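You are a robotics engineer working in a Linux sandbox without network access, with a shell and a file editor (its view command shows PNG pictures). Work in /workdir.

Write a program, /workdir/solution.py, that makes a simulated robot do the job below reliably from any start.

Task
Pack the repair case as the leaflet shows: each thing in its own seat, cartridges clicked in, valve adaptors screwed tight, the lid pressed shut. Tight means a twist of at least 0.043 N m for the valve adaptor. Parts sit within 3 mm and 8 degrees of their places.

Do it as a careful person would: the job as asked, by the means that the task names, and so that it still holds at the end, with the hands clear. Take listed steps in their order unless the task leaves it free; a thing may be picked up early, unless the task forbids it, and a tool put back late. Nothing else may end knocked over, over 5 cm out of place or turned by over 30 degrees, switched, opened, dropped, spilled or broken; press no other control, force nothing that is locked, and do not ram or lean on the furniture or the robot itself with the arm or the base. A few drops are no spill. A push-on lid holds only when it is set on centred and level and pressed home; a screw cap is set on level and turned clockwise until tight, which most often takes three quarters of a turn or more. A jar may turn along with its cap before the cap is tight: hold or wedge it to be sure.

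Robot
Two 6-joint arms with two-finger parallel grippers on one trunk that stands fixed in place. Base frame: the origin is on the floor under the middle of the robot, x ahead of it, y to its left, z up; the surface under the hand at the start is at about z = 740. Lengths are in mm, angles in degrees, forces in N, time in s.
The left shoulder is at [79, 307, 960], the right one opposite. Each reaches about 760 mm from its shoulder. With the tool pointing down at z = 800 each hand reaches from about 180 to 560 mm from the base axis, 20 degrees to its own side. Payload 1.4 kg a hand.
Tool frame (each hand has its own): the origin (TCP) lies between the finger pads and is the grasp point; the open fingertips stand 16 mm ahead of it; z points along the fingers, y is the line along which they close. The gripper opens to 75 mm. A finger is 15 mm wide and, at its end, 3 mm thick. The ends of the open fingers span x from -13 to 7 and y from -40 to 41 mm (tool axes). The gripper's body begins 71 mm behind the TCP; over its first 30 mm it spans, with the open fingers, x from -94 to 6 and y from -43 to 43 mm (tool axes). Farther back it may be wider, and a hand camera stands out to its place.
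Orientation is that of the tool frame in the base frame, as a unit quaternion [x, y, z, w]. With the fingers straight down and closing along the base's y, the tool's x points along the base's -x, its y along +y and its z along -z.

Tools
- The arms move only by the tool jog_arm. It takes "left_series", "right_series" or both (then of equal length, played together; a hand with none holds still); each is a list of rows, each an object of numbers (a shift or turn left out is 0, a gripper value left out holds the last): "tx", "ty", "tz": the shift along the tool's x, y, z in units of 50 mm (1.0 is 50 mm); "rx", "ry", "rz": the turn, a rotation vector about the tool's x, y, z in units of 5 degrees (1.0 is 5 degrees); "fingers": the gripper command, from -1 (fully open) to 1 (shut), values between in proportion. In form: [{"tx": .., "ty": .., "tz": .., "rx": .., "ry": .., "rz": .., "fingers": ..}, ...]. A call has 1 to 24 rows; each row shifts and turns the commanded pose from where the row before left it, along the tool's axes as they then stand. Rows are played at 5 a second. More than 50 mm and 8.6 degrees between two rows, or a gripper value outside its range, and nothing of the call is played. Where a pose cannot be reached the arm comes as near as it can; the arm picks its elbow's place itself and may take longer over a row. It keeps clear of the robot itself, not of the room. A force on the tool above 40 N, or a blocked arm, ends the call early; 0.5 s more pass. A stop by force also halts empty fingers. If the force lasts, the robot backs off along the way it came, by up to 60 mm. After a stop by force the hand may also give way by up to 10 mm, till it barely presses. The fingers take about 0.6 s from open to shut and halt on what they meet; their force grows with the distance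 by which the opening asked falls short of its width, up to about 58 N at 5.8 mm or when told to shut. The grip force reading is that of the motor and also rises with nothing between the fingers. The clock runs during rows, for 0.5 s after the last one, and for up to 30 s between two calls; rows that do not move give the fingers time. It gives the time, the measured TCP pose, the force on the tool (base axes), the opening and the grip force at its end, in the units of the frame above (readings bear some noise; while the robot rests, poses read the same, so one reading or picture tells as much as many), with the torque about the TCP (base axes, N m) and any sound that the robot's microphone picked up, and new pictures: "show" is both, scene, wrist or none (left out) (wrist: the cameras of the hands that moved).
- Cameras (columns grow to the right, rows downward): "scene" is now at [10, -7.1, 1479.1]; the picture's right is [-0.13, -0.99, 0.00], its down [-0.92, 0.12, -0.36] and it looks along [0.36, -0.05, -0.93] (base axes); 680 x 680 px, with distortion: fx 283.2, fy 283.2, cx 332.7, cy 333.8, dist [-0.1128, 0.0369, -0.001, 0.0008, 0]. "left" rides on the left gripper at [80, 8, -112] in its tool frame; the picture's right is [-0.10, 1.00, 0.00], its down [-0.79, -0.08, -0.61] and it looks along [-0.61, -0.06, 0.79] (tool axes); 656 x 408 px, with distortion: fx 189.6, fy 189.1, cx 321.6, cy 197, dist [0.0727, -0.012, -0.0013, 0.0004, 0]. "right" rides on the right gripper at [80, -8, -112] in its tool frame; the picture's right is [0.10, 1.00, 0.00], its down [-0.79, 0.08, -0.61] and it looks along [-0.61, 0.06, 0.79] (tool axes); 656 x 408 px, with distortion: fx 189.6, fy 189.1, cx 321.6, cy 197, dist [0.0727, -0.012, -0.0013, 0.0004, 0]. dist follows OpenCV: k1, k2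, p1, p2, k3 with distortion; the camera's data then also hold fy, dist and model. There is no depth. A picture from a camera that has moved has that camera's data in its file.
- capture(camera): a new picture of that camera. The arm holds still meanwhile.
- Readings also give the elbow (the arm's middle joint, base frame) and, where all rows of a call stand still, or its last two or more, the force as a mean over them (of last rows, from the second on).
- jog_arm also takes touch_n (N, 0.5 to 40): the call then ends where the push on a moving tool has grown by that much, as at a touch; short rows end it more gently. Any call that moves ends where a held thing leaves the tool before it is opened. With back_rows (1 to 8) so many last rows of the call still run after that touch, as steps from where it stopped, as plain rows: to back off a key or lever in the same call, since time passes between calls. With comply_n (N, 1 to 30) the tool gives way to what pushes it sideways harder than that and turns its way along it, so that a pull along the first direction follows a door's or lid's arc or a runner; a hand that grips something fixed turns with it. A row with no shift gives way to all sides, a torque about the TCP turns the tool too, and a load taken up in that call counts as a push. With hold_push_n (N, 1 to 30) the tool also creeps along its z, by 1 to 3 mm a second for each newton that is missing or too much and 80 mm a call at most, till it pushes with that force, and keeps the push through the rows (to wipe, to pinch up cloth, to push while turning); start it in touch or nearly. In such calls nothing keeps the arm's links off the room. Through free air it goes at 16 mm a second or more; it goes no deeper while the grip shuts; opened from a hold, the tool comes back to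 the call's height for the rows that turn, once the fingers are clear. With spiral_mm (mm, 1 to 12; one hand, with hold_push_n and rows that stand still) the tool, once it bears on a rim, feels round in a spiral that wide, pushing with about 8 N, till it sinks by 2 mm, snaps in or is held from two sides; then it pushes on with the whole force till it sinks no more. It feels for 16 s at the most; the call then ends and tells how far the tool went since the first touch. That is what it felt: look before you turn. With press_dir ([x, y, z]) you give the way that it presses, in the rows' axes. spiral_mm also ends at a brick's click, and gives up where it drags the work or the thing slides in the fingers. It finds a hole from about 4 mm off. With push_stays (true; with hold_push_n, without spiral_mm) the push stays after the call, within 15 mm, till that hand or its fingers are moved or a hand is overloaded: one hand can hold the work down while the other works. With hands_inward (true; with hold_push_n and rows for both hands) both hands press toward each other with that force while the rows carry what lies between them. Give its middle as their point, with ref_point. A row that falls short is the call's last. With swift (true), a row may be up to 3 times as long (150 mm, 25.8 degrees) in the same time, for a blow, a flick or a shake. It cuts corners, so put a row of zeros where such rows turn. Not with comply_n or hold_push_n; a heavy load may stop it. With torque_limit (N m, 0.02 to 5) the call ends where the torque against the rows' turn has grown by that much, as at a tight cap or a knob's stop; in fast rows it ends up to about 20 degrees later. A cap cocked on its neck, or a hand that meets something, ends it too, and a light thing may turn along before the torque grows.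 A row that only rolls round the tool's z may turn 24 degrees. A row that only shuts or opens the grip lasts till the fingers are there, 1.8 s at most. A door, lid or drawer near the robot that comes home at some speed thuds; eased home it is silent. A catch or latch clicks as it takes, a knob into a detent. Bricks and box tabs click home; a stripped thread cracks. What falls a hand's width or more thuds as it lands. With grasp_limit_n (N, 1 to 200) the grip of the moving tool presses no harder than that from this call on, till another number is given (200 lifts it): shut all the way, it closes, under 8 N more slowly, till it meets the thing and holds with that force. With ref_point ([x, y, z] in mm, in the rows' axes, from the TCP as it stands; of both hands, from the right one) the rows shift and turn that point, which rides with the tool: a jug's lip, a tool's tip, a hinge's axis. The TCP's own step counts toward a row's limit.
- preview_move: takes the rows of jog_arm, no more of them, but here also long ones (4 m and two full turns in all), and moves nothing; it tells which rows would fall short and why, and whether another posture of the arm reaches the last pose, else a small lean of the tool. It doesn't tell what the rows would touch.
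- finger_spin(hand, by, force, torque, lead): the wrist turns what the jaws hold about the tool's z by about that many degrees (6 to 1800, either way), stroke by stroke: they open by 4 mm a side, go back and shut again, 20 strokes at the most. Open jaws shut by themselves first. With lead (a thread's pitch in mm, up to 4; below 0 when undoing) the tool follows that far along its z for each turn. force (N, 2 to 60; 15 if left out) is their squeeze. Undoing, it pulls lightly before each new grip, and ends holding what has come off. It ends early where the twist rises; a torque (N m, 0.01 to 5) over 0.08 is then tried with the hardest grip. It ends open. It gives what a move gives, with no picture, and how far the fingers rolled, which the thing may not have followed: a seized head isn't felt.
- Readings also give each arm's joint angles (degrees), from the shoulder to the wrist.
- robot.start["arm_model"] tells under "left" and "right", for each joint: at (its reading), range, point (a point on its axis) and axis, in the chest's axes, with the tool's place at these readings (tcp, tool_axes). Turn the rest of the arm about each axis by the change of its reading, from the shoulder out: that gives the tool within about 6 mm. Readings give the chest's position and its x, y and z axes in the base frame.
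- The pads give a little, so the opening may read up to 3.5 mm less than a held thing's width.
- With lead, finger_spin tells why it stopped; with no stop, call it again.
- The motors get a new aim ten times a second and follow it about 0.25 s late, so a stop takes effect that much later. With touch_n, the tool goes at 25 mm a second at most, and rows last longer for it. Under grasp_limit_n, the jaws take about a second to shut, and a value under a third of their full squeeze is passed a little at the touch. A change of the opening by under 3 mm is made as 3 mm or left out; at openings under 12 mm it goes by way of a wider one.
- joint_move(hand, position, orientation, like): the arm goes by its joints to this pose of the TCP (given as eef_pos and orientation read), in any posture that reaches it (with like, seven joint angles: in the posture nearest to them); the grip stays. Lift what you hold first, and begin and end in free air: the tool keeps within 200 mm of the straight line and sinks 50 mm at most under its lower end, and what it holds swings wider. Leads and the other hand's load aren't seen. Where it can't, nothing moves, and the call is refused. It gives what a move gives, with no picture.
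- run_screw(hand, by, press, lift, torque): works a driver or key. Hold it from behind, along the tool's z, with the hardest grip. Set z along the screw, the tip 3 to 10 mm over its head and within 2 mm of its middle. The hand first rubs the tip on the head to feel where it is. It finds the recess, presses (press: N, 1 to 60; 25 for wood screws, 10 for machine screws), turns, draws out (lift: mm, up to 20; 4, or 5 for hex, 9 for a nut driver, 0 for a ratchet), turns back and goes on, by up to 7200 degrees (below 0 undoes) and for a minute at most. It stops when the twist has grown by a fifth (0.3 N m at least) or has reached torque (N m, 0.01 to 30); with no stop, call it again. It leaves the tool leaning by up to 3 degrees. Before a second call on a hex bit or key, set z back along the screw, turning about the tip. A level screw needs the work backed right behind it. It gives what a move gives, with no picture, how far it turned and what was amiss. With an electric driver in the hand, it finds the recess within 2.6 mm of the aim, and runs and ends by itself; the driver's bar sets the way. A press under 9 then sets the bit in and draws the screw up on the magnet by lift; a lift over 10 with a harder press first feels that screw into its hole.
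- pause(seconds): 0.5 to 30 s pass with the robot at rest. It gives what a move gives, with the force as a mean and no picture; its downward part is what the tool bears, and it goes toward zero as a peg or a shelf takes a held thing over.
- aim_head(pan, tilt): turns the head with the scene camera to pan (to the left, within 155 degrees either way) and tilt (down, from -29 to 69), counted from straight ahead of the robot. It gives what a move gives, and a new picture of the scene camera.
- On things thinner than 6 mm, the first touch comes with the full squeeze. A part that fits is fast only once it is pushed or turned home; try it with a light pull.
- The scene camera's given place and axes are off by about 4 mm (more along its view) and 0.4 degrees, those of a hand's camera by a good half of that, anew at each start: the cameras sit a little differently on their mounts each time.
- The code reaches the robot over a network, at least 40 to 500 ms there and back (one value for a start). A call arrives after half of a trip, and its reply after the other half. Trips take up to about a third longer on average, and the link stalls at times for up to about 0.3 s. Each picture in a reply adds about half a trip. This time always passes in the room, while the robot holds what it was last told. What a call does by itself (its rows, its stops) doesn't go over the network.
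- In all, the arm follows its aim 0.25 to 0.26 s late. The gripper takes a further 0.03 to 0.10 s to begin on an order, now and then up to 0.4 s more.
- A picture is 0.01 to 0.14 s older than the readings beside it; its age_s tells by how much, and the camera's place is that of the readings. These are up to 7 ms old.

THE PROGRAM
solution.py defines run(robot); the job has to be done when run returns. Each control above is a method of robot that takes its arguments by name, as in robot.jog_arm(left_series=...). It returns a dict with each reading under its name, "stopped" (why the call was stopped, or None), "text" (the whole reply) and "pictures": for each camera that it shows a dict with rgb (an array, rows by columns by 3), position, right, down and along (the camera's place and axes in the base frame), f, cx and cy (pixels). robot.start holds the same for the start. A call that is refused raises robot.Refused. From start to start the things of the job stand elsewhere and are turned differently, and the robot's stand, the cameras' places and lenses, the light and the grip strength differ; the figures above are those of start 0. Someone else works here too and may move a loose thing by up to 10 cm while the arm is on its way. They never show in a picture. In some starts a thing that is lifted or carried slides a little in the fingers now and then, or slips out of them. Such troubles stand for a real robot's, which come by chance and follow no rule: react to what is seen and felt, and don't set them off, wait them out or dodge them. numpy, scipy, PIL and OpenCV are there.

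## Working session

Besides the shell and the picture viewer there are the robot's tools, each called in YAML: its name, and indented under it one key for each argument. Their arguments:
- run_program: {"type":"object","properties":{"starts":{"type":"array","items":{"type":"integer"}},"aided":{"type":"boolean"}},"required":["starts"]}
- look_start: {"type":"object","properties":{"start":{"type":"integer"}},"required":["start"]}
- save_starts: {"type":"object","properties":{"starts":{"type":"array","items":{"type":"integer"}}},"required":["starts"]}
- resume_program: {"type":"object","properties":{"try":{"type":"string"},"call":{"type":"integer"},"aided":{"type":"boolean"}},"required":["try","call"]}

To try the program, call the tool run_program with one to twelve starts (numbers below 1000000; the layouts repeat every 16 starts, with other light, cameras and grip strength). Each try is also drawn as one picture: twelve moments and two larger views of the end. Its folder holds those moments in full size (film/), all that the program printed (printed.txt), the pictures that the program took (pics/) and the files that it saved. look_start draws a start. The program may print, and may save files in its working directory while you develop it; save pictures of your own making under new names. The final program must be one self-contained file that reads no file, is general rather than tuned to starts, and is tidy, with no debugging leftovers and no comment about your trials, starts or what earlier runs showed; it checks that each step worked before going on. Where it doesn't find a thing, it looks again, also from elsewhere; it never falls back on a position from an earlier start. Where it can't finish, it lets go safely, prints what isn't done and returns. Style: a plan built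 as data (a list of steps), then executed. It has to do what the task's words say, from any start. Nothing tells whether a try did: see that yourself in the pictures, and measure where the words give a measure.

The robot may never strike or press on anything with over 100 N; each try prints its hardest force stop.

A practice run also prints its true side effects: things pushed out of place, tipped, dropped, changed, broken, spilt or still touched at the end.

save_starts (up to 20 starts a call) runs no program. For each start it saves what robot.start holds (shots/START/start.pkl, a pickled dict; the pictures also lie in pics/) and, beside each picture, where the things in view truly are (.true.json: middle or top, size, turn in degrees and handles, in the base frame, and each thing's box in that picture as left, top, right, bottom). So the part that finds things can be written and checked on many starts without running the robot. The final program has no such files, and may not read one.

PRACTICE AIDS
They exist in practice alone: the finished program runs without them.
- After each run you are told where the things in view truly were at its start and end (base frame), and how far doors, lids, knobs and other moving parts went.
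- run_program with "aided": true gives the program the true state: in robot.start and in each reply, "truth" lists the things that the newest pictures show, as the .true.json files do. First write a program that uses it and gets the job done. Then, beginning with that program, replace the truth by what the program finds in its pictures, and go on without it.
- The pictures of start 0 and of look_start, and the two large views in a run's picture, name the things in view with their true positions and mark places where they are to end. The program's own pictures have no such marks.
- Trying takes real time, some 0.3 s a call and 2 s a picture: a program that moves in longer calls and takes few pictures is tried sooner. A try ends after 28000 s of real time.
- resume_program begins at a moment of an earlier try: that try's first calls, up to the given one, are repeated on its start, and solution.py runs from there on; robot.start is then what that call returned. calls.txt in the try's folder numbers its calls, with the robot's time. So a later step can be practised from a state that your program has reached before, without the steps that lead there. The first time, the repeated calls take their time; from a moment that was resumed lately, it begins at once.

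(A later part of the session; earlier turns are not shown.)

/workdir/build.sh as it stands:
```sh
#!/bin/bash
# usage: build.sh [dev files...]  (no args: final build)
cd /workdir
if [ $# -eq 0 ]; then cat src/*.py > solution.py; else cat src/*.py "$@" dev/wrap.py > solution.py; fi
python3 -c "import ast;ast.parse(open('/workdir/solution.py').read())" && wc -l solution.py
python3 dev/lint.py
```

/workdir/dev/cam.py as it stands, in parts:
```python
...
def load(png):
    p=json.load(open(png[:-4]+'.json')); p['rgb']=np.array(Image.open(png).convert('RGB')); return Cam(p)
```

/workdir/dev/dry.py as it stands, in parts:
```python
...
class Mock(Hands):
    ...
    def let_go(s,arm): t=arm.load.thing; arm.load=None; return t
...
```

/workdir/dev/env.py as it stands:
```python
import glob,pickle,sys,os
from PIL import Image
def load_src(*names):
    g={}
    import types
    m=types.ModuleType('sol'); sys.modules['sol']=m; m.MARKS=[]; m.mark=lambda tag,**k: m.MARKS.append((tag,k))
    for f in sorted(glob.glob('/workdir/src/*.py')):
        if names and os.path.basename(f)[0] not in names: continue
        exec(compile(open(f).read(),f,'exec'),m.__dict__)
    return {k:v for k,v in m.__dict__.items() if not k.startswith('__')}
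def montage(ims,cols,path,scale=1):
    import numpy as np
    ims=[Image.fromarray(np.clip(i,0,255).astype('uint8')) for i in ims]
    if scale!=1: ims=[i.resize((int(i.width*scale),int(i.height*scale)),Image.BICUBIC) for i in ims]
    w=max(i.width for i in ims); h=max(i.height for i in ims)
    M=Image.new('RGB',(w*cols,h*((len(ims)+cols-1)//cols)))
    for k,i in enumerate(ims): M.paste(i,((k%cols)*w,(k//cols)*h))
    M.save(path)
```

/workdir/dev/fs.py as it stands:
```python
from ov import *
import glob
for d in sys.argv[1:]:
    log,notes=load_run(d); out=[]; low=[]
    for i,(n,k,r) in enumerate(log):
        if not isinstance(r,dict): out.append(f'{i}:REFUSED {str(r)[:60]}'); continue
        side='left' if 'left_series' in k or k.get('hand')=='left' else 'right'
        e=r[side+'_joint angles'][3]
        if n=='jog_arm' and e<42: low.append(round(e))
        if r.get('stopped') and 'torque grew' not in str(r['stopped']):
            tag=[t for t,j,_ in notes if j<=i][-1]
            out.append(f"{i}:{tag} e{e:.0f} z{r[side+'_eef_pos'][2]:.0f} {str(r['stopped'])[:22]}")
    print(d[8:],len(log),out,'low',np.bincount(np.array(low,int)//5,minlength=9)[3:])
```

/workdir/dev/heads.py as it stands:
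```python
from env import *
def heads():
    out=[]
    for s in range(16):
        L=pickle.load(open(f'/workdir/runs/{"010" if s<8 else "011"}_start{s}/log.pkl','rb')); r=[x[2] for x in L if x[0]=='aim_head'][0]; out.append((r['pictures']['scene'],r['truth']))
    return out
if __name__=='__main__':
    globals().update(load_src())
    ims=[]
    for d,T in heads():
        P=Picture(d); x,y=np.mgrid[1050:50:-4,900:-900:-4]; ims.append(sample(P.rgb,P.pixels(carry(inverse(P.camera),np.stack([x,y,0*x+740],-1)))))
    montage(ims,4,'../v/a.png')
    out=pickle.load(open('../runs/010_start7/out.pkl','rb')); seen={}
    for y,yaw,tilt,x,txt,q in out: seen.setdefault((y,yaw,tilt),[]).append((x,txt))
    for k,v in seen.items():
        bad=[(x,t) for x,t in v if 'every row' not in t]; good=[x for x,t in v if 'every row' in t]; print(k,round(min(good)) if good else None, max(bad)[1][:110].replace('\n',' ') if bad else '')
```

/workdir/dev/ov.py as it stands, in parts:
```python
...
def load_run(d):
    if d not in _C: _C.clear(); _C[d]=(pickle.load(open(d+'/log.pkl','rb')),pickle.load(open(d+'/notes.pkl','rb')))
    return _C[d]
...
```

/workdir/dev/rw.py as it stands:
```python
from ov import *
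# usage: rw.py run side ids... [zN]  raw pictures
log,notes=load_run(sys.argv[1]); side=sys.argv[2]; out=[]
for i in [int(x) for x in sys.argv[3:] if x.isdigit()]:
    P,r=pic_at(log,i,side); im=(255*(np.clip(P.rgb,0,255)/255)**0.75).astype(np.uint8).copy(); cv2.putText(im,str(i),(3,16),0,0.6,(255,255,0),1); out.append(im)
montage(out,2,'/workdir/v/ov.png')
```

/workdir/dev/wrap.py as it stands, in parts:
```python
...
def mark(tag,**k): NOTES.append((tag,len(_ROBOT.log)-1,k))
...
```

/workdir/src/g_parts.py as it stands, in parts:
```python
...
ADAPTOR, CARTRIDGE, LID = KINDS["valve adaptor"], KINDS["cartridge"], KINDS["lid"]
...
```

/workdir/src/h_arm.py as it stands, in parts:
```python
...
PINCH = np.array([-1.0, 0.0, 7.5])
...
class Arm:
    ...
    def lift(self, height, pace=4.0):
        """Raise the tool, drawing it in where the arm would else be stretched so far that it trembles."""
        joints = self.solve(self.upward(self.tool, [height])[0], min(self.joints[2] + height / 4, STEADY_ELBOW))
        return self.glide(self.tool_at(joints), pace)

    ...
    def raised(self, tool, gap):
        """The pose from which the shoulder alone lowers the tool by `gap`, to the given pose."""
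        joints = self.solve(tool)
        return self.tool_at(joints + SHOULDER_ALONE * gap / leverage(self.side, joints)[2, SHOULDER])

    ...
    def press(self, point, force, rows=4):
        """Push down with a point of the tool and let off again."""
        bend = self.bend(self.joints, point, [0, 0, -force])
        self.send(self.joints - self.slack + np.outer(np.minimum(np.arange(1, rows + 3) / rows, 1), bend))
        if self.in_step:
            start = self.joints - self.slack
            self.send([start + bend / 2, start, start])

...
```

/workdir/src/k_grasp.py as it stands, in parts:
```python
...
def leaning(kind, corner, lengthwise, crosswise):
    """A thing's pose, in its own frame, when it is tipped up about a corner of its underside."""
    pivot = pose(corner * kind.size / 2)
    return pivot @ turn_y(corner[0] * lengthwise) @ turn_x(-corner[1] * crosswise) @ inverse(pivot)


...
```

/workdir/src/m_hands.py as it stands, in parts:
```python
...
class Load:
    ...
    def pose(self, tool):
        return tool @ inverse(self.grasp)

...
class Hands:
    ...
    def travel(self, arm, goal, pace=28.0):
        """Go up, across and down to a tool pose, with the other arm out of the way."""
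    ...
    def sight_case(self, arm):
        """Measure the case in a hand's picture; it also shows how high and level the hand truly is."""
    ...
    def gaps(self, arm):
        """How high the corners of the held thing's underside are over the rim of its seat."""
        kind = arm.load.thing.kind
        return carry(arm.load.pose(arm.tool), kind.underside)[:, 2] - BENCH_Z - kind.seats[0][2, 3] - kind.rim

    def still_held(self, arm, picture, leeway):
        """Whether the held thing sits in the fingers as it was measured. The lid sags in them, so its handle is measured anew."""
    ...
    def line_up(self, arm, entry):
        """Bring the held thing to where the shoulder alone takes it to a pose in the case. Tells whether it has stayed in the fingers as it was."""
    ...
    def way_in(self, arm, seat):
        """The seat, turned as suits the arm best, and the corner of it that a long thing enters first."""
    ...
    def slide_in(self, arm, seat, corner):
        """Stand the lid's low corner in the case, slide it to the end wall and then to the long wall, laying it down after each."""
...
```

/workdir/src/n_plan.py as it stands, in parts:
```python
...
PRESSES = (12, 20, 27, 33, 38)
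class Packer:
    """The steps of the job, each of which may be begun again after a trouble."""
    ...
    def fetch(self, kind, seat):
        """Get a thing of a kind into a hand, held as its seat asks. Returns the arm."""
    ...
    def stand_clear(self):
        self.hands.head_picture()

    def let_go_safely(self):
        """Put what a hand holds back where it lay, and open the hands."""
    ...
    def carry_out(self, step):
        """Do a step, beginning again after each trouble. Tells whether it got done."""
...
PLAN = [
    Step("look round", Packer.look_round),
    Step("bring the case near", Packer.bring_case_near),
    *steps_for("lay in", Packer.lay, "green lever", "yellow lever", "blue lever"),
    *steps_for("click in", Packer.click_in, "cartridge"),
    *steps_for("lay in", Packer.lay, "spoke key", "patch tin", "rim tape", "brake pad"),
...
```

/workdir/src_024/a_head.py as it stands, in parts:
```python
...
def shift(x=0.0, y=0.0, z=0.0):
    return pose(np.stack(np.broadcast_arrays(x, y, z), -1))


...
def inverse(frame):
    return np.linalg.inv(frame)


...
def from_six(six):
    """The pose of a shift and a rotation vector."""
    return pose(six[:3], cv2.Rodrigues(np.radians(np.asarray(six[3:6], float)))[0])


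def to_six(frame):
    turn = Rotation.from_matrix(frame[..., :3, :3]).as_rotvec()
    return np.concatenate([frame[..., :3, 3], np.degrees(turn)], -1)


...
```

```bash
cd /workdir; cat > dev/y12.py <<'E'


# ================= dev: lid trials on the empty case
def run(robot):
    packer = Packer(robot); h, bench = packer.hands, packer.bench
    for step in PLAN[:2]: packer.carry_out(step)
    mark('begin', kind='lid')
    arm = packer.fetch(LID, LID.seats[0]); load = arm.load; true = load.measured_grasp
    rng = np.random.default_rng(int(robot.start['left_eef_pos'][0] * 10))
    seat, corner = h.way_in(arm, LID.seats[0])
    for n in range(8):
        err = rng.uniform(-1, 1, 6) * [2.0, 1.5, 0, 0.5, 1.5, 0.45] * (n > 0)
        if n % 2: corner = corner * [1, -1, 1]
        mark('begin', kind=f'trial {n}', err=err)
        load.grasp = load.measured_grasp = from_six(err * [0, 0, 0, 1, 1, 1]) @ true
        entry = shift(z=LID.rim) @ seat @ shift(*err[:2]) @ pose(-LID.margin * corner - [0, 0, 1]) @ leaning(LID, corner, *LID.lean)
        try:
            h.travel(arm, arm.raised(bench.case @ entry @ load.grasp, 30 if n == 0 else 14))
            if not h.line_up(arm, entry): print('not held'); break
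            load.catch = seat
            h.slide_in(arm, seat, corner)
            picture = h.sight_case(arm); load.grasp = load.measured_grasp = true; h.still_held(arm, picture, 1); gaps = h.gaps(arm)
            mark("sunk", gaps=[gaps.min(), gaps.max()], off=to_six(inverse(bench.case @ seat) @ load.pose(arm.tool)))
            if n == 7:
                for force in PRESSES:
                    if load.thing.seat is None: arm.press(PINCH, force); mark('pressed', force=force)
            if load.thing.seat is not None: print('snapped at', n); break
            arm.lift(25, 3)
        except Trouble as t:
            mark('trouble', why=str(t)); arm.lift(25)
    if load.thing.seat is not None: h.let_go(arm)
    packer.let_go_safely(); packer.stand_clear()
E
./build.sh dev/y12.py | grep -v "attr? self"; cd dev; timeout 300 python3 dry.py 7 10 2>&1 | tail -4 | cut -c1-700
```

```text
2613 solution.py
7 10s n=22 gre:l0 yel:l0 blu:l0 car:r0/54 car:r37> car:r0 key:l0 tin:l0 tap:l0 pad:l0 pad:l8 ada:r30> ada:r0~15 ada:r0> ada:l45> ada:r0~15 cel:l0 cel:l0 hea:l0 cha:r15 pot:l15 lid:r8
10 16s n=26 hea:r0> ada:r30> DRAGl0[ -9.  -0. -12.] gre:l8> gre:l0 yel:l0 blu:l0/60 car:r0 car:r8> car:r0 key:l0 tin:l0 tap:l8 pad:l0 pad:l23> pad:l0/56 ada:r0~15 ada:r23> ada:r0~15 cel:l0> cel:r0 cel:l38> cel:r0 hea:r0 cha:l0/58 pot:l0 lid:r0
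```

run_program:
  starts: [5,11,9,14]
  aided: true

```text
start 5: the program ran to its end; ended at 1534 s after 470 calls; force stops 2, the hardest at 40 N; side effects: none; picture: runs/026_start5/film.png
truly, at the start (base frame, mm): repair case middle [490.0, -100.0, 751.0], turned -90.0 degrees; tyre lever middle [375.0, 189.0, 746.0], turned -134.0 degrees; tyre lever middle [590.0, 406.0, 746.0], turned -98.0 degrees; tyre lever middle [648.0, 231.0, 746.0], turned -42.0 degrees; rim tape middle [543.0, 223.0, 748.0], turned 16.0 degrees; patch tin middle [377.0, 312.0, 749.0], turned -61.0 degrees; round spoke key middle [583.0, 120.0, 746.0], turned -132.0 degrees; brake pad middle [737.0, 235.0, 747.0], turned -1.0 degrees; brake pad middle [478.0, 379.0, 747.0], turned 45.0 degrees; glue pot middle [356.0, -95.0, 755.0], turned -115.0 degrees; marking chalk middle [327.0, 96.0, 755.0], turned -172.0 degrees; inflator head middle [513.0, 111.0, 755.0], turned 108.0 degrees; lamp cell middle [422.0, 257.0, 755.0], turned 159.0 degrees; gas cartridge middle [507.0, -290.0, 751.0], turned 178.0 degrees; gas cartridge middle [390.0, -538.0, 751.0], turned 72.0 degrees; valve adaptor middle [353.0, -199.0, 747.0], turned -31.0 degrees
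truly, at the end (base frame, mm): repair case middle [507.0, -85.0, 751.0], turned -92.0 degrees; tyre lever middle [429.0, 223.0, 746.0], turned 151.0 degrees; tyre lever middle [590.0, 406.0, 746.0], turned -98.0 degrees; tyre lever middle [648.0, 231.0, 746.0], turned -42.0 degrees; rim tape middle [543.0, 223.0, 748.0], turned 16.0 degrees; patch tin middle [377.0, 312.0, 749.0], turned -61.0 degrees; round spoke key middle [492.0, 262.0, 746.0], turned -86.0 degrees; brake pad middle [737.0, 235.0, 747.0], turned -1.0 degrees; brake pad middle [478.0, 379.0, 747.0], turned 45.0 degrees; glue pot middle [350.0, -275.0, 755.0], turned 96.0 degrees; marking chalk middle [330.0, -239.0, 755.0], turned 98.0 degrees; inflator head middle [330.0, 241.0, 755.0], turned 138.0 degrees; lamp cell middle [537.0, 301.0, 755.0], turned -58.0 degrees; lamp cell middle [422.0, 257.0, 755.0], turned 159.0 degrees; gas cartridge middle [507.0, -290.0, 751.0], turned 178.0 degrees; gas cartridge middle [390.0, -538.0, 751.0], turned 72.0 degrees
bring the case near: things stay in the way
bring the case near: things stay in the way
bring the case near: things stay in the way
bring the case near: things stay in the way
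bring the case near: things stay in the way
bring the case near: things stay in the way
snapped at 7
real 1293 cpu 363

start 11: the program ran to its end; ended at 479 s after 197 calls; force stops 0; side effects: none; picture: runs/026_start11/film.png
truly, at the start (base frame, mm): repair case middle [380.0, -153.0, 751.0], turned -93.0 degrees; tyre lever middle [278.0, 275.0, 746.0], turned -30.0 degrees; tyre lever middle [423.0, 114.0, 746.0], turned 3.0 degrees; tyre lever middle [533.0, -87.0, 746.0], turned 101.0 degrees; rim tape middle [564.0, 312.0, 748.0], turned 156.0 degrees; patch tin middle [447.0, 58.0, 749.0], turned -118.0 degrees; round spoke key middle [235.0, -42.0, 746.0], turned -104.0 degrees; brake pad middle [435.0, 255.0, 747.0], turned -144.0 degrees; brake pad middle [327.0, 92.0, 747.0], turned -123.0 degrees; glue pot middle [267.0, 48.0, 755.0], turned 3.0 degrees; marking chalk middle [587.0, 128.0, 755.0], turned 21.0 degrees; inflator head middle [429.0, 312.0, 755.0], turned -150.0 degrees; lamp cell middle [226.0, 92.0, 755.0], turned 27.0 degrees; lamp cell middle [556.0, 234.0, 755.0], turned -77.0 degrees; gas cartridge middle [230.0, -213.0, 751.0], turned -120.0 degrees; gas cartridge middle [342.0, -452.0, 751.0], turned 83.0 degrees
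truly, at the end (base frame, mm): repair case middle [379.0, -112.0, 751.0], turned -93.0 degrees; tyre lever middle [278.0, 275.0, 746.0], turned -30.0 degrees; tyre lever middle [423.0, 114.0, 746.0], turned 3.0 degrees; tyre lever middle [533.0, -87.0, 746.0], turned 101.0 degrees; rim tape middle [564.0, 312.0, 748.0], turned 156.0 degrees; patch tin middle [328.0, 180.0, 749.0], turned 32.0 degrees; round spoke key middle [235.0, -42.0, 746.0], turned -104.0 degrees; brake pad middle [435.0, 255.0, 747.0], turned -144.0 degrees; brake pad middle [327.0, 92.0, 747.0], turned -123.0 degrees; glue pot middle [267.0, 48.0, 755.0], turned 3.0 degrees; marking chalk middle [587.0, 128.0, 755.0], turned 21.0 degrees; inflator head middle [429.0, 312.0, 755.0], turned -150.0 degrees; lamp cell middle [226.0, 92.0, 755.0], turned 27.0 degrees; lamp cell middle [556.0, 234.0, 755.0], turned -77.0 degrees; gas cartridge middle [230.0, -213.0, 751.0], turned -120.0 degrees; gas cartridge middle [342.0, -452.0, 751.0], turned 83.0 degrees
snapped at 7
real 430 cpu 43

start 9: the program ran to its end; ended at 524 s after 207 calls; force stops 0; side effects: none; picture: runs/026_start9/film.png
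truly, at the start (base frame, mm): repair case middle [462.0, -219.0, 751.0], turned -89.0 degrees; tyre lever middle [551.0, 191.0, 746.0], turned 68.0 degrees; tyre lever middle [418.0, 320.0, 746.0], turned 19.0 degrees; tyre lever middle [697.0, 137.0, 746.0], turned 59.0 degrees; rim tape middle [523.0, 6.0, 748.0], turned -37.0 degrees; patch tin middle [322.0, 1.0, 749.0], turned -166.0 degrees; round spoke key middle [308.0, -211.0, 746.0], turned -148.0 degrees; brake pad middle [627.0, 82.0, 747.0], turned -173.0 degrees; brake pad middle [452.0, -1.0, 747.0], turned -11.0 degrees; glue pot middle [293.0, 102.0, 755.0], turned 119.0 degrees; marking chalk middle [558.0, -48.0, 755.0], turned -163.0 degrees; inflator head middle [404.0, 109.0, 755.0], turned -115.0 degrees; lamp cell middle [354.0, 271.0, 755.0], turned -52.0 degrees; lamp cell middle [382.0, 52.0, 755.0], turned 169.0 degrees; gas cartridge middle [283.0, -543.0, 751.0], turned 85.0 degrees; gas cartridge middle [380.0, -511.0, 751.0], turned -85.0 degrees
truly, at the end (base frame, mm): repair case middle [461.0, -216.0, 751.0], turned -89.0 degrees; tyre lever middle [551.0, 191.0, 746.0], turned 68.0 degrees; tyre lever middle [418.0, 320.0, 746.0], turned 19.0 degrees; tyre lever middle [697.0, 137.0, 746.0], turned 59.0 degrees; rim tape middle [523.0, 6.0, 748.0], turned -37.0 degrees; patch tin middle [322.0, 1.0, 749.0], turned -166.0 degrees; round spoke key middle [308.0, -211.0, 746.0], turned -148.0 degrees; brake pad middle [627.0, 82.0, 747.0], turned -173.0 degrees; brake pad middle [452.0, -1.0, 747.0], turned -11.0 degrees; glue pot middle [293.0, 102.0, 755.0], turned 119.0 degrees; marking chalk middle [558.0, -48.0, 755.0], turned -163.0 degrees; inflator head middle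 [404.0, 109.0, 755.0], turned -115.0 degrees; lamp cell middle [354.0, 271.0, 755.0], turned -52.0 degrees; lamp cell middle [382.0, 52.0, 755.0], turned 169.0 degrees; gas cartridge middle [283.0, -543.0, 751.0], turned 85.0 degrees; gas cartridge middle [380.0, -511.0, 751.0], turned -85.0 degrees
snapped at 7
real 477 cpu 48

start 14: the program ran to its end; ended at 692 s after 279 calls; force stops 0; side effects: none; picture: runs/026_start14/film.png
truly, at the start (base frame, mm): repair case middle [567.0, -117.0, 751.0], turned 96.0 degrees; tyre lever middle [482.0, 333.0, 746.0], turned 166.0 degrees; tyre lever middle [692.0, 219.0, 746.0], turned -90.0 degrees; tyre lever middle [636.0, 312.0, 746.0], turned -69.0 degrees; rim tape middle [377.0, -89.0, 748.0], turned 44.0 degrees; patch tin middle [351.0, 162.0, 749.0], turned -154.0 degrees; round spoke key middle [456.0, 257.0, 746.0], turned -125.0 degrees; brake pad middle [379.0, 221.0, 747.0], turned -80.0 degrees; brake pad middle [539.0, 84.0, 747.0], turned -108.0 degrees; glue pot middle [532.0, 244.0, 755.0], turned -98.0 degrees; marking chalk middle [480.0, 122.0, 755.0], turned -4.0 degrees; inflator head middle [491.0, 416.0, 755.0], turned -25.0 degrees; lamp cell middle [442.0, 49.0, 755.0], turned 68.0 degrees; lamp cell middle [358.0, 101.0, 755.0], turned 47.0 degrees; gas cartridge middle [391.0, -201.0, 751.0], turned 174.0 degrees; gas cartridge middle [396.0, -414.0, 751.0], turned 100.0 degrees
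truly, at the end (base frame, mm): repair case middle [427.0, -132.0, 751.0], turned 94.0 degrees; tyre lever middle [482.0, 333.0, 746.0], turned 166.0 degrees; tyre lever middle [692.0, 219.0, 746.0], turned -90.0 degrees; tyre lever middle [636.0, 312.0, 746.0], turned -69.0 degrees; rim tape middle [472.0, -357.0, 748.0], turned -136.0 degrees; patch tin middle [351.0, 162.0, 749.0], turned -154.0 degrees; round spoke key middle [456.0, 257.0, 746.0], turned -125.0 degrees; brake pad middle [379.0, 221.0, 747.0], turned -80.0 degrees; brake pad middle [539.0, 84.0, 747.0], turned -108.0 degrees; glue pot middle [532.0, 244.0, 755.0], turned -98.0 degrees; marking chalk middle [480.0, 122.0, 755.0], turned -4.0 degrees; inflator head middle [491.0, 416.0, 755.0], turned -25.0 degrees; lamp cell middle [442.0, 49.0, 755.0], turned 68.0 degrees; lamp cell middle [358.0, 101.0, 755.0], turned 47.0 degrees; gas cartridge middle [354.0, -397.0, 751.0], turned 91.0 degrees; gas cartridge middle [396.0, -414.0, 751.0], turned 100.0 degrees
snapped at 7
real 580 cpu 62
```

```bash
cd /workdir/dev; cat > lt.py <<'E'
from ov import *
for d in sys.argv[1:]:
    log,notes=load_run(d); print(d[-11:]); o=''; on=False
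    for t,i,k in notes:
        if t=='begin' and 'trial' in k['kind']: on=True; print(o); o=f" {i} e{k['err'][[0,1,4,5]]}"
        if not on: continue
        if t=='stood': o+=f" c{k['corner']} st{np.array(k['gaps'])}{k['past']}"
        if t=='slid': o+=f" sl{k['gaps'][0]:.0f},{k['past']}"
        if t=='laid': o+=f" la{k['past']}"
        if t=='sunk': o+=f" => {np.mean(k['gaps']):.1f} {k['off'][[0,1,3,4,5]]}"
        if t=='pressed': o+=f" P{k['force']}"
        if t=='trouble': o+=' T '+k['why']
    print(o)
E
python3 lt.py ../runs/026_start{5,11,9,14} | tr -s ' ' | sed 's/\[ /[/g'; python3 fs.py ../runs/026_start5 | cut -c1-300; python3 show.py ../runs/026_start5 bring -q | tr '|' '\n' | grep -E "plan|trouble|goal|pull" | cut -c1-70 | head -30 | paste -sd'|'
```

```text
/026_start5

 345 e[0. 0. -0. 0.] c[1 1] st[-10.6 19.3][-7.4 0. ] sl-13,[3.6 -0.2] la[2.6 -0.3] sl-11,[2.9 1.3] la[2.8 1.6] => -7.6 [1.7 -0.4 0.1 0.8 -0.1]
 356 e[-1.3 0.1 -0.3 0.1] c[1 -1] st[-11.5 26.5][-9.3 -7.2] sl-13,[9. 8.6] la[15. 27.5] sl-15,[12.8 29.4] la[14.2 28.9] => -7.5 [2. 0.3 0.6 -0.4 0.2]
 371 e[0.2 0.5 -0.6 0.3] T the arm was stopped
 389 e[-1.5 -1.4 0.8 -0.4] c[1 1] st[-6.2 21.2][-5.3 -6. ] sl-7,[1.3 -6.2] la[-0.6 -2.9] sl-6,[-0.5 -0.5] la[-0.7 -1.4] => -7.6 [1. -1. -0.6 1.6 -0.3]
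 403 e[-1.8 -1.3 0.2 -0.2] c[1 1] st[0.2 30.1][-5.9 -6.9] sl-3,[2.3 -3.1] la[0.3 1.1] sl-1,[1.6 2.9] la[0.3 2.8] => -7.6 [1.2 -1.7 -1.1 0.8 -0. ]
 422 e[-1. -0.6 0.9 -0.3] T the arm was stopped
 426 e[0.9 -1.4 1.4 -0.3] T the lid cannot be brought over its seat
 446 e[0.9 1.5 0.8 -0. ] c[1 1] st[-7. 25.][-5.1 -2.1] sl-7,[1.9 -0.9] la[0.3 -2.8] sl-7,[0.7 -0. ] la[0.4 -1.9] => -7.6 [1.1 -1.7 -1.1 1.4 -0. ] P12 P20 P27 P33
026_start11

 99 e[0. 0. 0. -0.] c[1 1] st[-8.6 24.4][-6. -3.4] sl-11,[2.7 -1.4] la[1.7 -2. ] sl-6,[2.5 -0. ] la[1.9 -0.2] => -5.6 [1.3 -0.3 0.4 0.8 -0.2]
 111 e[0.2 -1.5 0.3 -0.3] c[1 -1] st[-12. 25.3][-6.8 -4.3] sl-12,[2.4 -3.9] la[0. -2.1] sl-13,[-1.1 -1.1] la[0.6 0.6] => -5.8 [1.1 -0.4 0.4 0.3 -0.2]
 121 e[1.6 0.6 0.8 0.3] c[1 -1] st[-6.6 27.3][-4.2 -5.7] sl-7,[3.3 -4.5] la[1.5 -3.6] sl-8,[-0.1 0.6] la[0.8 0.6] => -6.1 [1.9 -0.9 -0.3 -0.1 -0.4]
 131 e[1.2 -1. 1.2 0.4] c[1 1] st[-8.2 30.9][-4.6 -3.9] sl-9,[7.1 -2.2] la[6.9 -2. ] sl-11,[7.8 -0.9] la[5.5 -0.7] => -5.2 [0.5 -0. 0.9 1.4 -0.3]
 142 e[-0.9 0. 0.5 0.2] c[1 1] st[-10. 23.4][-9.3 -1.3] sl-13,[1.6 -1.6] la[1.7 -2.8] sl-8,[2.8 -0.3] la[1.7 -1.1] => -4.5 [0.1 -0.5 0.6 0.9 0.1]
 152 e[-0.6 0.3 1.4 0. ] c[1 -1] st[-9.4 26.7][-5.4 -8.7] sl-10,[4.3 -7.2] la[1.8 -5.2] sl-11,[0.9 0.7] la[1.3 0.6] => -4.6 [-0.2 -0.5 0.6 0.9 -0.1]
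 163 e[1.8 -0.5 -0.4 0.2] c[1 -1] st[-9.3 26.7][-3.6 -7.4] sl-11,[1.4 -7.7] la[-0.6 -5.5] sl-11,[-1.8 0.9] la[-0.1 1.9] => -4.9 [2.3 -0.7 -0.1 -1.2 -0.3]
 173 e[-0.5 0.1 -0.4 -0.3] c[1 1] st[-3.7 25.5][-5.2 -3.7] sl-6,[1.5 -1.2] la[0.2 -1. ] sl-4,[1.1 1.5] la[0.7 0.6] => -5.3 [2.2 -0.9 -0. -0.3 -0.3] P12 P20 P27 P33
/026_start9

 95 e[-0. -0. 0. 0.] c[1 1] st[-9.2 25.6][-4.6 -1.6] sl-11,[2. -0.2] la[1.3 -0.2] sl-10,[1.3 0.4] la[0.3 2.2] => -7.6 [0.9 -0.3 -0.2 0.7 0.4]
 113 e[0. 0.6 -0. -0.1] c[1 -1] st[-9.3 28.9][-6.3 -6.8] sl-13,[0.5 -3.7] la[0.9 -1.3] sl-12,[0.3 -0.6] la[-0. 1.5] => -7.8 [1. 0.6 -0. 0.5 0.4]
 124 e[-1.2 0.5 1.5 0. ] c[1 -1] st[-8.7 29.7][-5.5 -6.6] sl-13,[0.9 -5.6] la[-0.2 -3.5] sl-13,[-0.3 0.1] la[-0.6 1.8] => -7.7 [0.2 0. -0.3 1.4 0.3]
 135 e[0.6 -0.9 -1.5 -0.1] c[1 1] st[-12.2 20.1][-10.5 -0.1] sl-18,[0.5 0.2] la[1.3 0.7] sl-11,[0.9 1.5] la[0.5 3.9] => -6.6 [1.9 0.5 0.3 -0.5 0.3]
 145 e[0.1 1. -0.2 -0.3] T the lid cannot be brought over its seat
 163 e[-0.7 -0.8 -0.2 -0.4] c[1 -1] st[-7.6 30.2][-5.5 -5.5] sl-12,[2.7 -6.6] la[4.9 -3.4] sl-11,[3. -1.3] la[2.6 0.6] => -7.3 [2.1 0.5 -0.1 -0.4 0.1]
 175 e[0.6 0.9 0.8 0.4] c[1 -1] st[-7.6 25.3][-5.1 -6.5] sl-12,[3.1 -7.5] la[3.3 -6.1] sl-13,[3. -0.6] la[2.7 0.6] => -7.5 [1.2 1.2 0.7 0.7 -0. ]
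 185 e[-0.3 -0.9 -1. -0.4] c[1 1] st[-9.3 21.7][-9.3 -1.1] sl-11,[1.2 0.5] la[1.6 0.2] sl-10,[1. 1.2] la[0.4 2.3] => -7.4 [1.8 -0.2 -0.1 -0.1 0.2] P12 P20 P27
026_start14

 173 e[-0. -0. 0. -0.] c[1 -1] st[-9.3 17. ][-2.2 -0.2] sl-11,[0.8 -1. ] la[-1.7 -1.2] sl-11,[-2.6 -0.2] la[-1.8 0.4] => -6.4 [-1. -0.4 -0.4 -0.6 0.6]
 189 e[2. -0.6 -0.4 0.2] c[1 1] st[-5.4 21.5][0.5 -9. ] sl-7,[3.6 -7.5] la[1.8 -6.3] sl-11,[1.8 -1.2] la[-1.5 0.8] => -7.1 [-1.9 0.8 0.1 0.6 0.4]
 199 e[-1.5 -0.5 1.2 -0.3] c[1 1] st[-6.8 16.9][-0.3 -8.4] sl-7,[2.7 -6.4] la[0.9 -6.2] sl-10,[1.4 1.4] la[-0.2 1.9] => -5.7 [-2.2 -0. -0.4 1.5 0.3]
 212 e[-0.1 0.4 -1.1 0.3] c[1 -1] st[-5.6 19.4][-4.5 -0.5] sl-7,[0.5 -1.4] la[-1.6 -1.3] sl-8,[-3.1 -0.4] la[-2.5 -0.3] => -5.3 [0.2 0.7 -0.3 -1.5 1.1]
 221 e[1.8 1.5 1.5 -0. ] c[1 -1] st[-4.7 14.4][0.6 -3.5] sl-5,[2.1 -3.9] la[0.7 -4.3] sl-5,[-1.2 -2.1] la[0.2 -1.7] => -6.8 [-1.5 0.9 0. 0.5 0.2]
 231 e[0.6 0.8 -0.7 0. ] c[1 1] st[-8. 20.8][-0.7 -8.3] sl-11,[1.1 -5. ] la[-0.5 -4.5] sl-12,[-0.1 0.3] la[-1.2 1.7] => -5.6 [-0.5 -0.4 0.4 -0. 0.6]
 242 e[-1.4 -1.5 0.6 -0. ] c[1 1] st[-7.6 21.1][-4.3 -7.2] sl-8,[0.7 -4.4] la[-0.5 -4.6] sl-13,[-0.4 0.9] la[-2.7 2.4] => -4.2 [-1.6 -0.1 -0.2 1.2 0.5]
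 253 e[-1.8 -0.6 -0.6 0.1] c[1 -1] st[-8.1 13. ][-6. -0.9] sl-10,[0.3 -1.5] la[-0.7 -1.5] sl-10,[-2.6 -1.1] la[-1.8 -0.2] => -6.3 [-0.3 -0.3 -0.5 -1.4 1. ] P12 P20 P27 P33
026_start5 471 ['388:trouble e22 z811 stopped in row 12 (rig', '425:trouble e22 z810 stopped in row 16 (rig'] low [26 14  6  2 13  0]
 goal56 change=-122 -66 -12.0 place=425 15.0 | plan56 kind=glue pot cost=9.6 side=right tilt=.0 | plan73 kind=chalk cost=10.0 side=right tilt=.0 | plan89 kind=blue lever cost=10.5 side=left tilt=.0 | plan110 kind=inflator head cost=10.9 side=left tilt=.0 | plan126 kind=spoke key cost=14.8 side=left tilt=23 | plan146 kind=valve adaptor cost=19.2 side=right tilt=45 | plan150 kind=valve adaptor cost=21 side=right tilt=30 | plan152 kind=valve adaptor cost=19.1 side=right tilt=45 | plan154 kind=valve adaptor cost=21 side=right tilt=30 | plan156 kind=valve adaptor cost=19.1 side=right tilt=45 | plan158 kind=valve adaptor cost=21 side=right tilt=30 | plan160 kind=valve adaptor cost=19.1 side=right tilt=45 | trouble162 why=things stay in the way | goal167 change=-122 -66 -.0 place=425 15.0 | plan167 kind=valve adaptor cost=26 side=right tilt=45 | plan170 kind=valve adaptor cost=21 side=right tilt=30 | plan172 kind=valve adaptor cost=26 side=right tilt=45 | plan174 kind=valve adaptor cost=20 side=right tilt=30 | plan176 kind=valve adaptor cost=26 side=right tilt=45 | plan178 kind=valve adaptor cost=21 side=right tilt=30 | plan180 kind=valve adaptor cost=26 side=right tilt=45 | plan182 kind=valve adaptor cost=20 side=right tilt=30 | plan184 kind=valve adaptor cost=26 side=right tilt=45 | plan186 kind=valve adaptor cost=21 side=right tilt=30 | plan188 kind=valve adaptor cost=26 side=right tilt=45 | plan190 kind=valve adaptor cost=20 side=right tilt=30 | trouble192 why=things stay in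 the way | goal196 change=-122 -66 -.0 place=425 15.0 | plan196 kind=valve adaptor cost=26 side=right tilt=45 
```

```bash
cd /workdir && ls && wc -l src/*
```

```text
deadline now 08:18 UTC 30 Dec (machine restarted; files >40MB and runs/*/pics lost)
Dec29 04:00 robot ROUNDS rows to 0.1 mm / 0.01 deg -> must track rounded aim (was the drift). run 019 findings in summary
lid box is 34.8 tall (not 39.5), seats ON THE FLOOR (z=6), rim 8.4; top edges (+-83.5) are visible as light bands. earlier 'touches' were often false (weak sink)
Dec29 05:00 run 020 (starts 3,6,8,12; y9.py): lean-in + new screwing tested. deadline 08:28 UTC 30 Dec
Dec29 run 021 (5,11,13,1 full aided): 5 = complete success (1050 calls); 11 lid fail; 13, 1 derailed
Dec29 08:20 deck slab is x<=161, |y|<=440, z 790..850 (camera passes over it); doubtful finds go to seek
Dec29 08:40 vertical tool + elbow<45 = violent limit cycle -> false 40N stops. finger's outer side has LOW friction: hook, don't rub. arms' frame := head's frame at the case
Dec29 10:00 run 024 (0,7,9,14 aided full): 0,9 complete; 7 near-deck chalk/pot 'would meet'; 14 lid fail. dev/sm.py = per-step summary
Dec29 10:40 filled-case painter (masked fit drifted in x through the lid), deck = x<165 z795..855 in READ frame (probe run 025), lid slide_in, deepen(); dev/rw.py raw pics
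build.sh
dev
pics
runs
shots
solution.py
src
src_019
src_024
start0
truths.txt
v
   101 src/a_head.py
    84 src/b_mesh.py
    67 src/c_kin.py
   149 src/d_cam.py
   135 src/e_match.py
    84 src/f_case.py
   165 src/g_parts.py
   208 src/g_search.py
   260 src/h_arm.py
    75 src/i_room.py
    57 src/j_calibrate.py
   129 src/k_grasp.py
   132 src/k_reach.py
   139 src/l_bench.py
   571 src/m_hands.py
   200 src/n_plan.py
  2556 total
```

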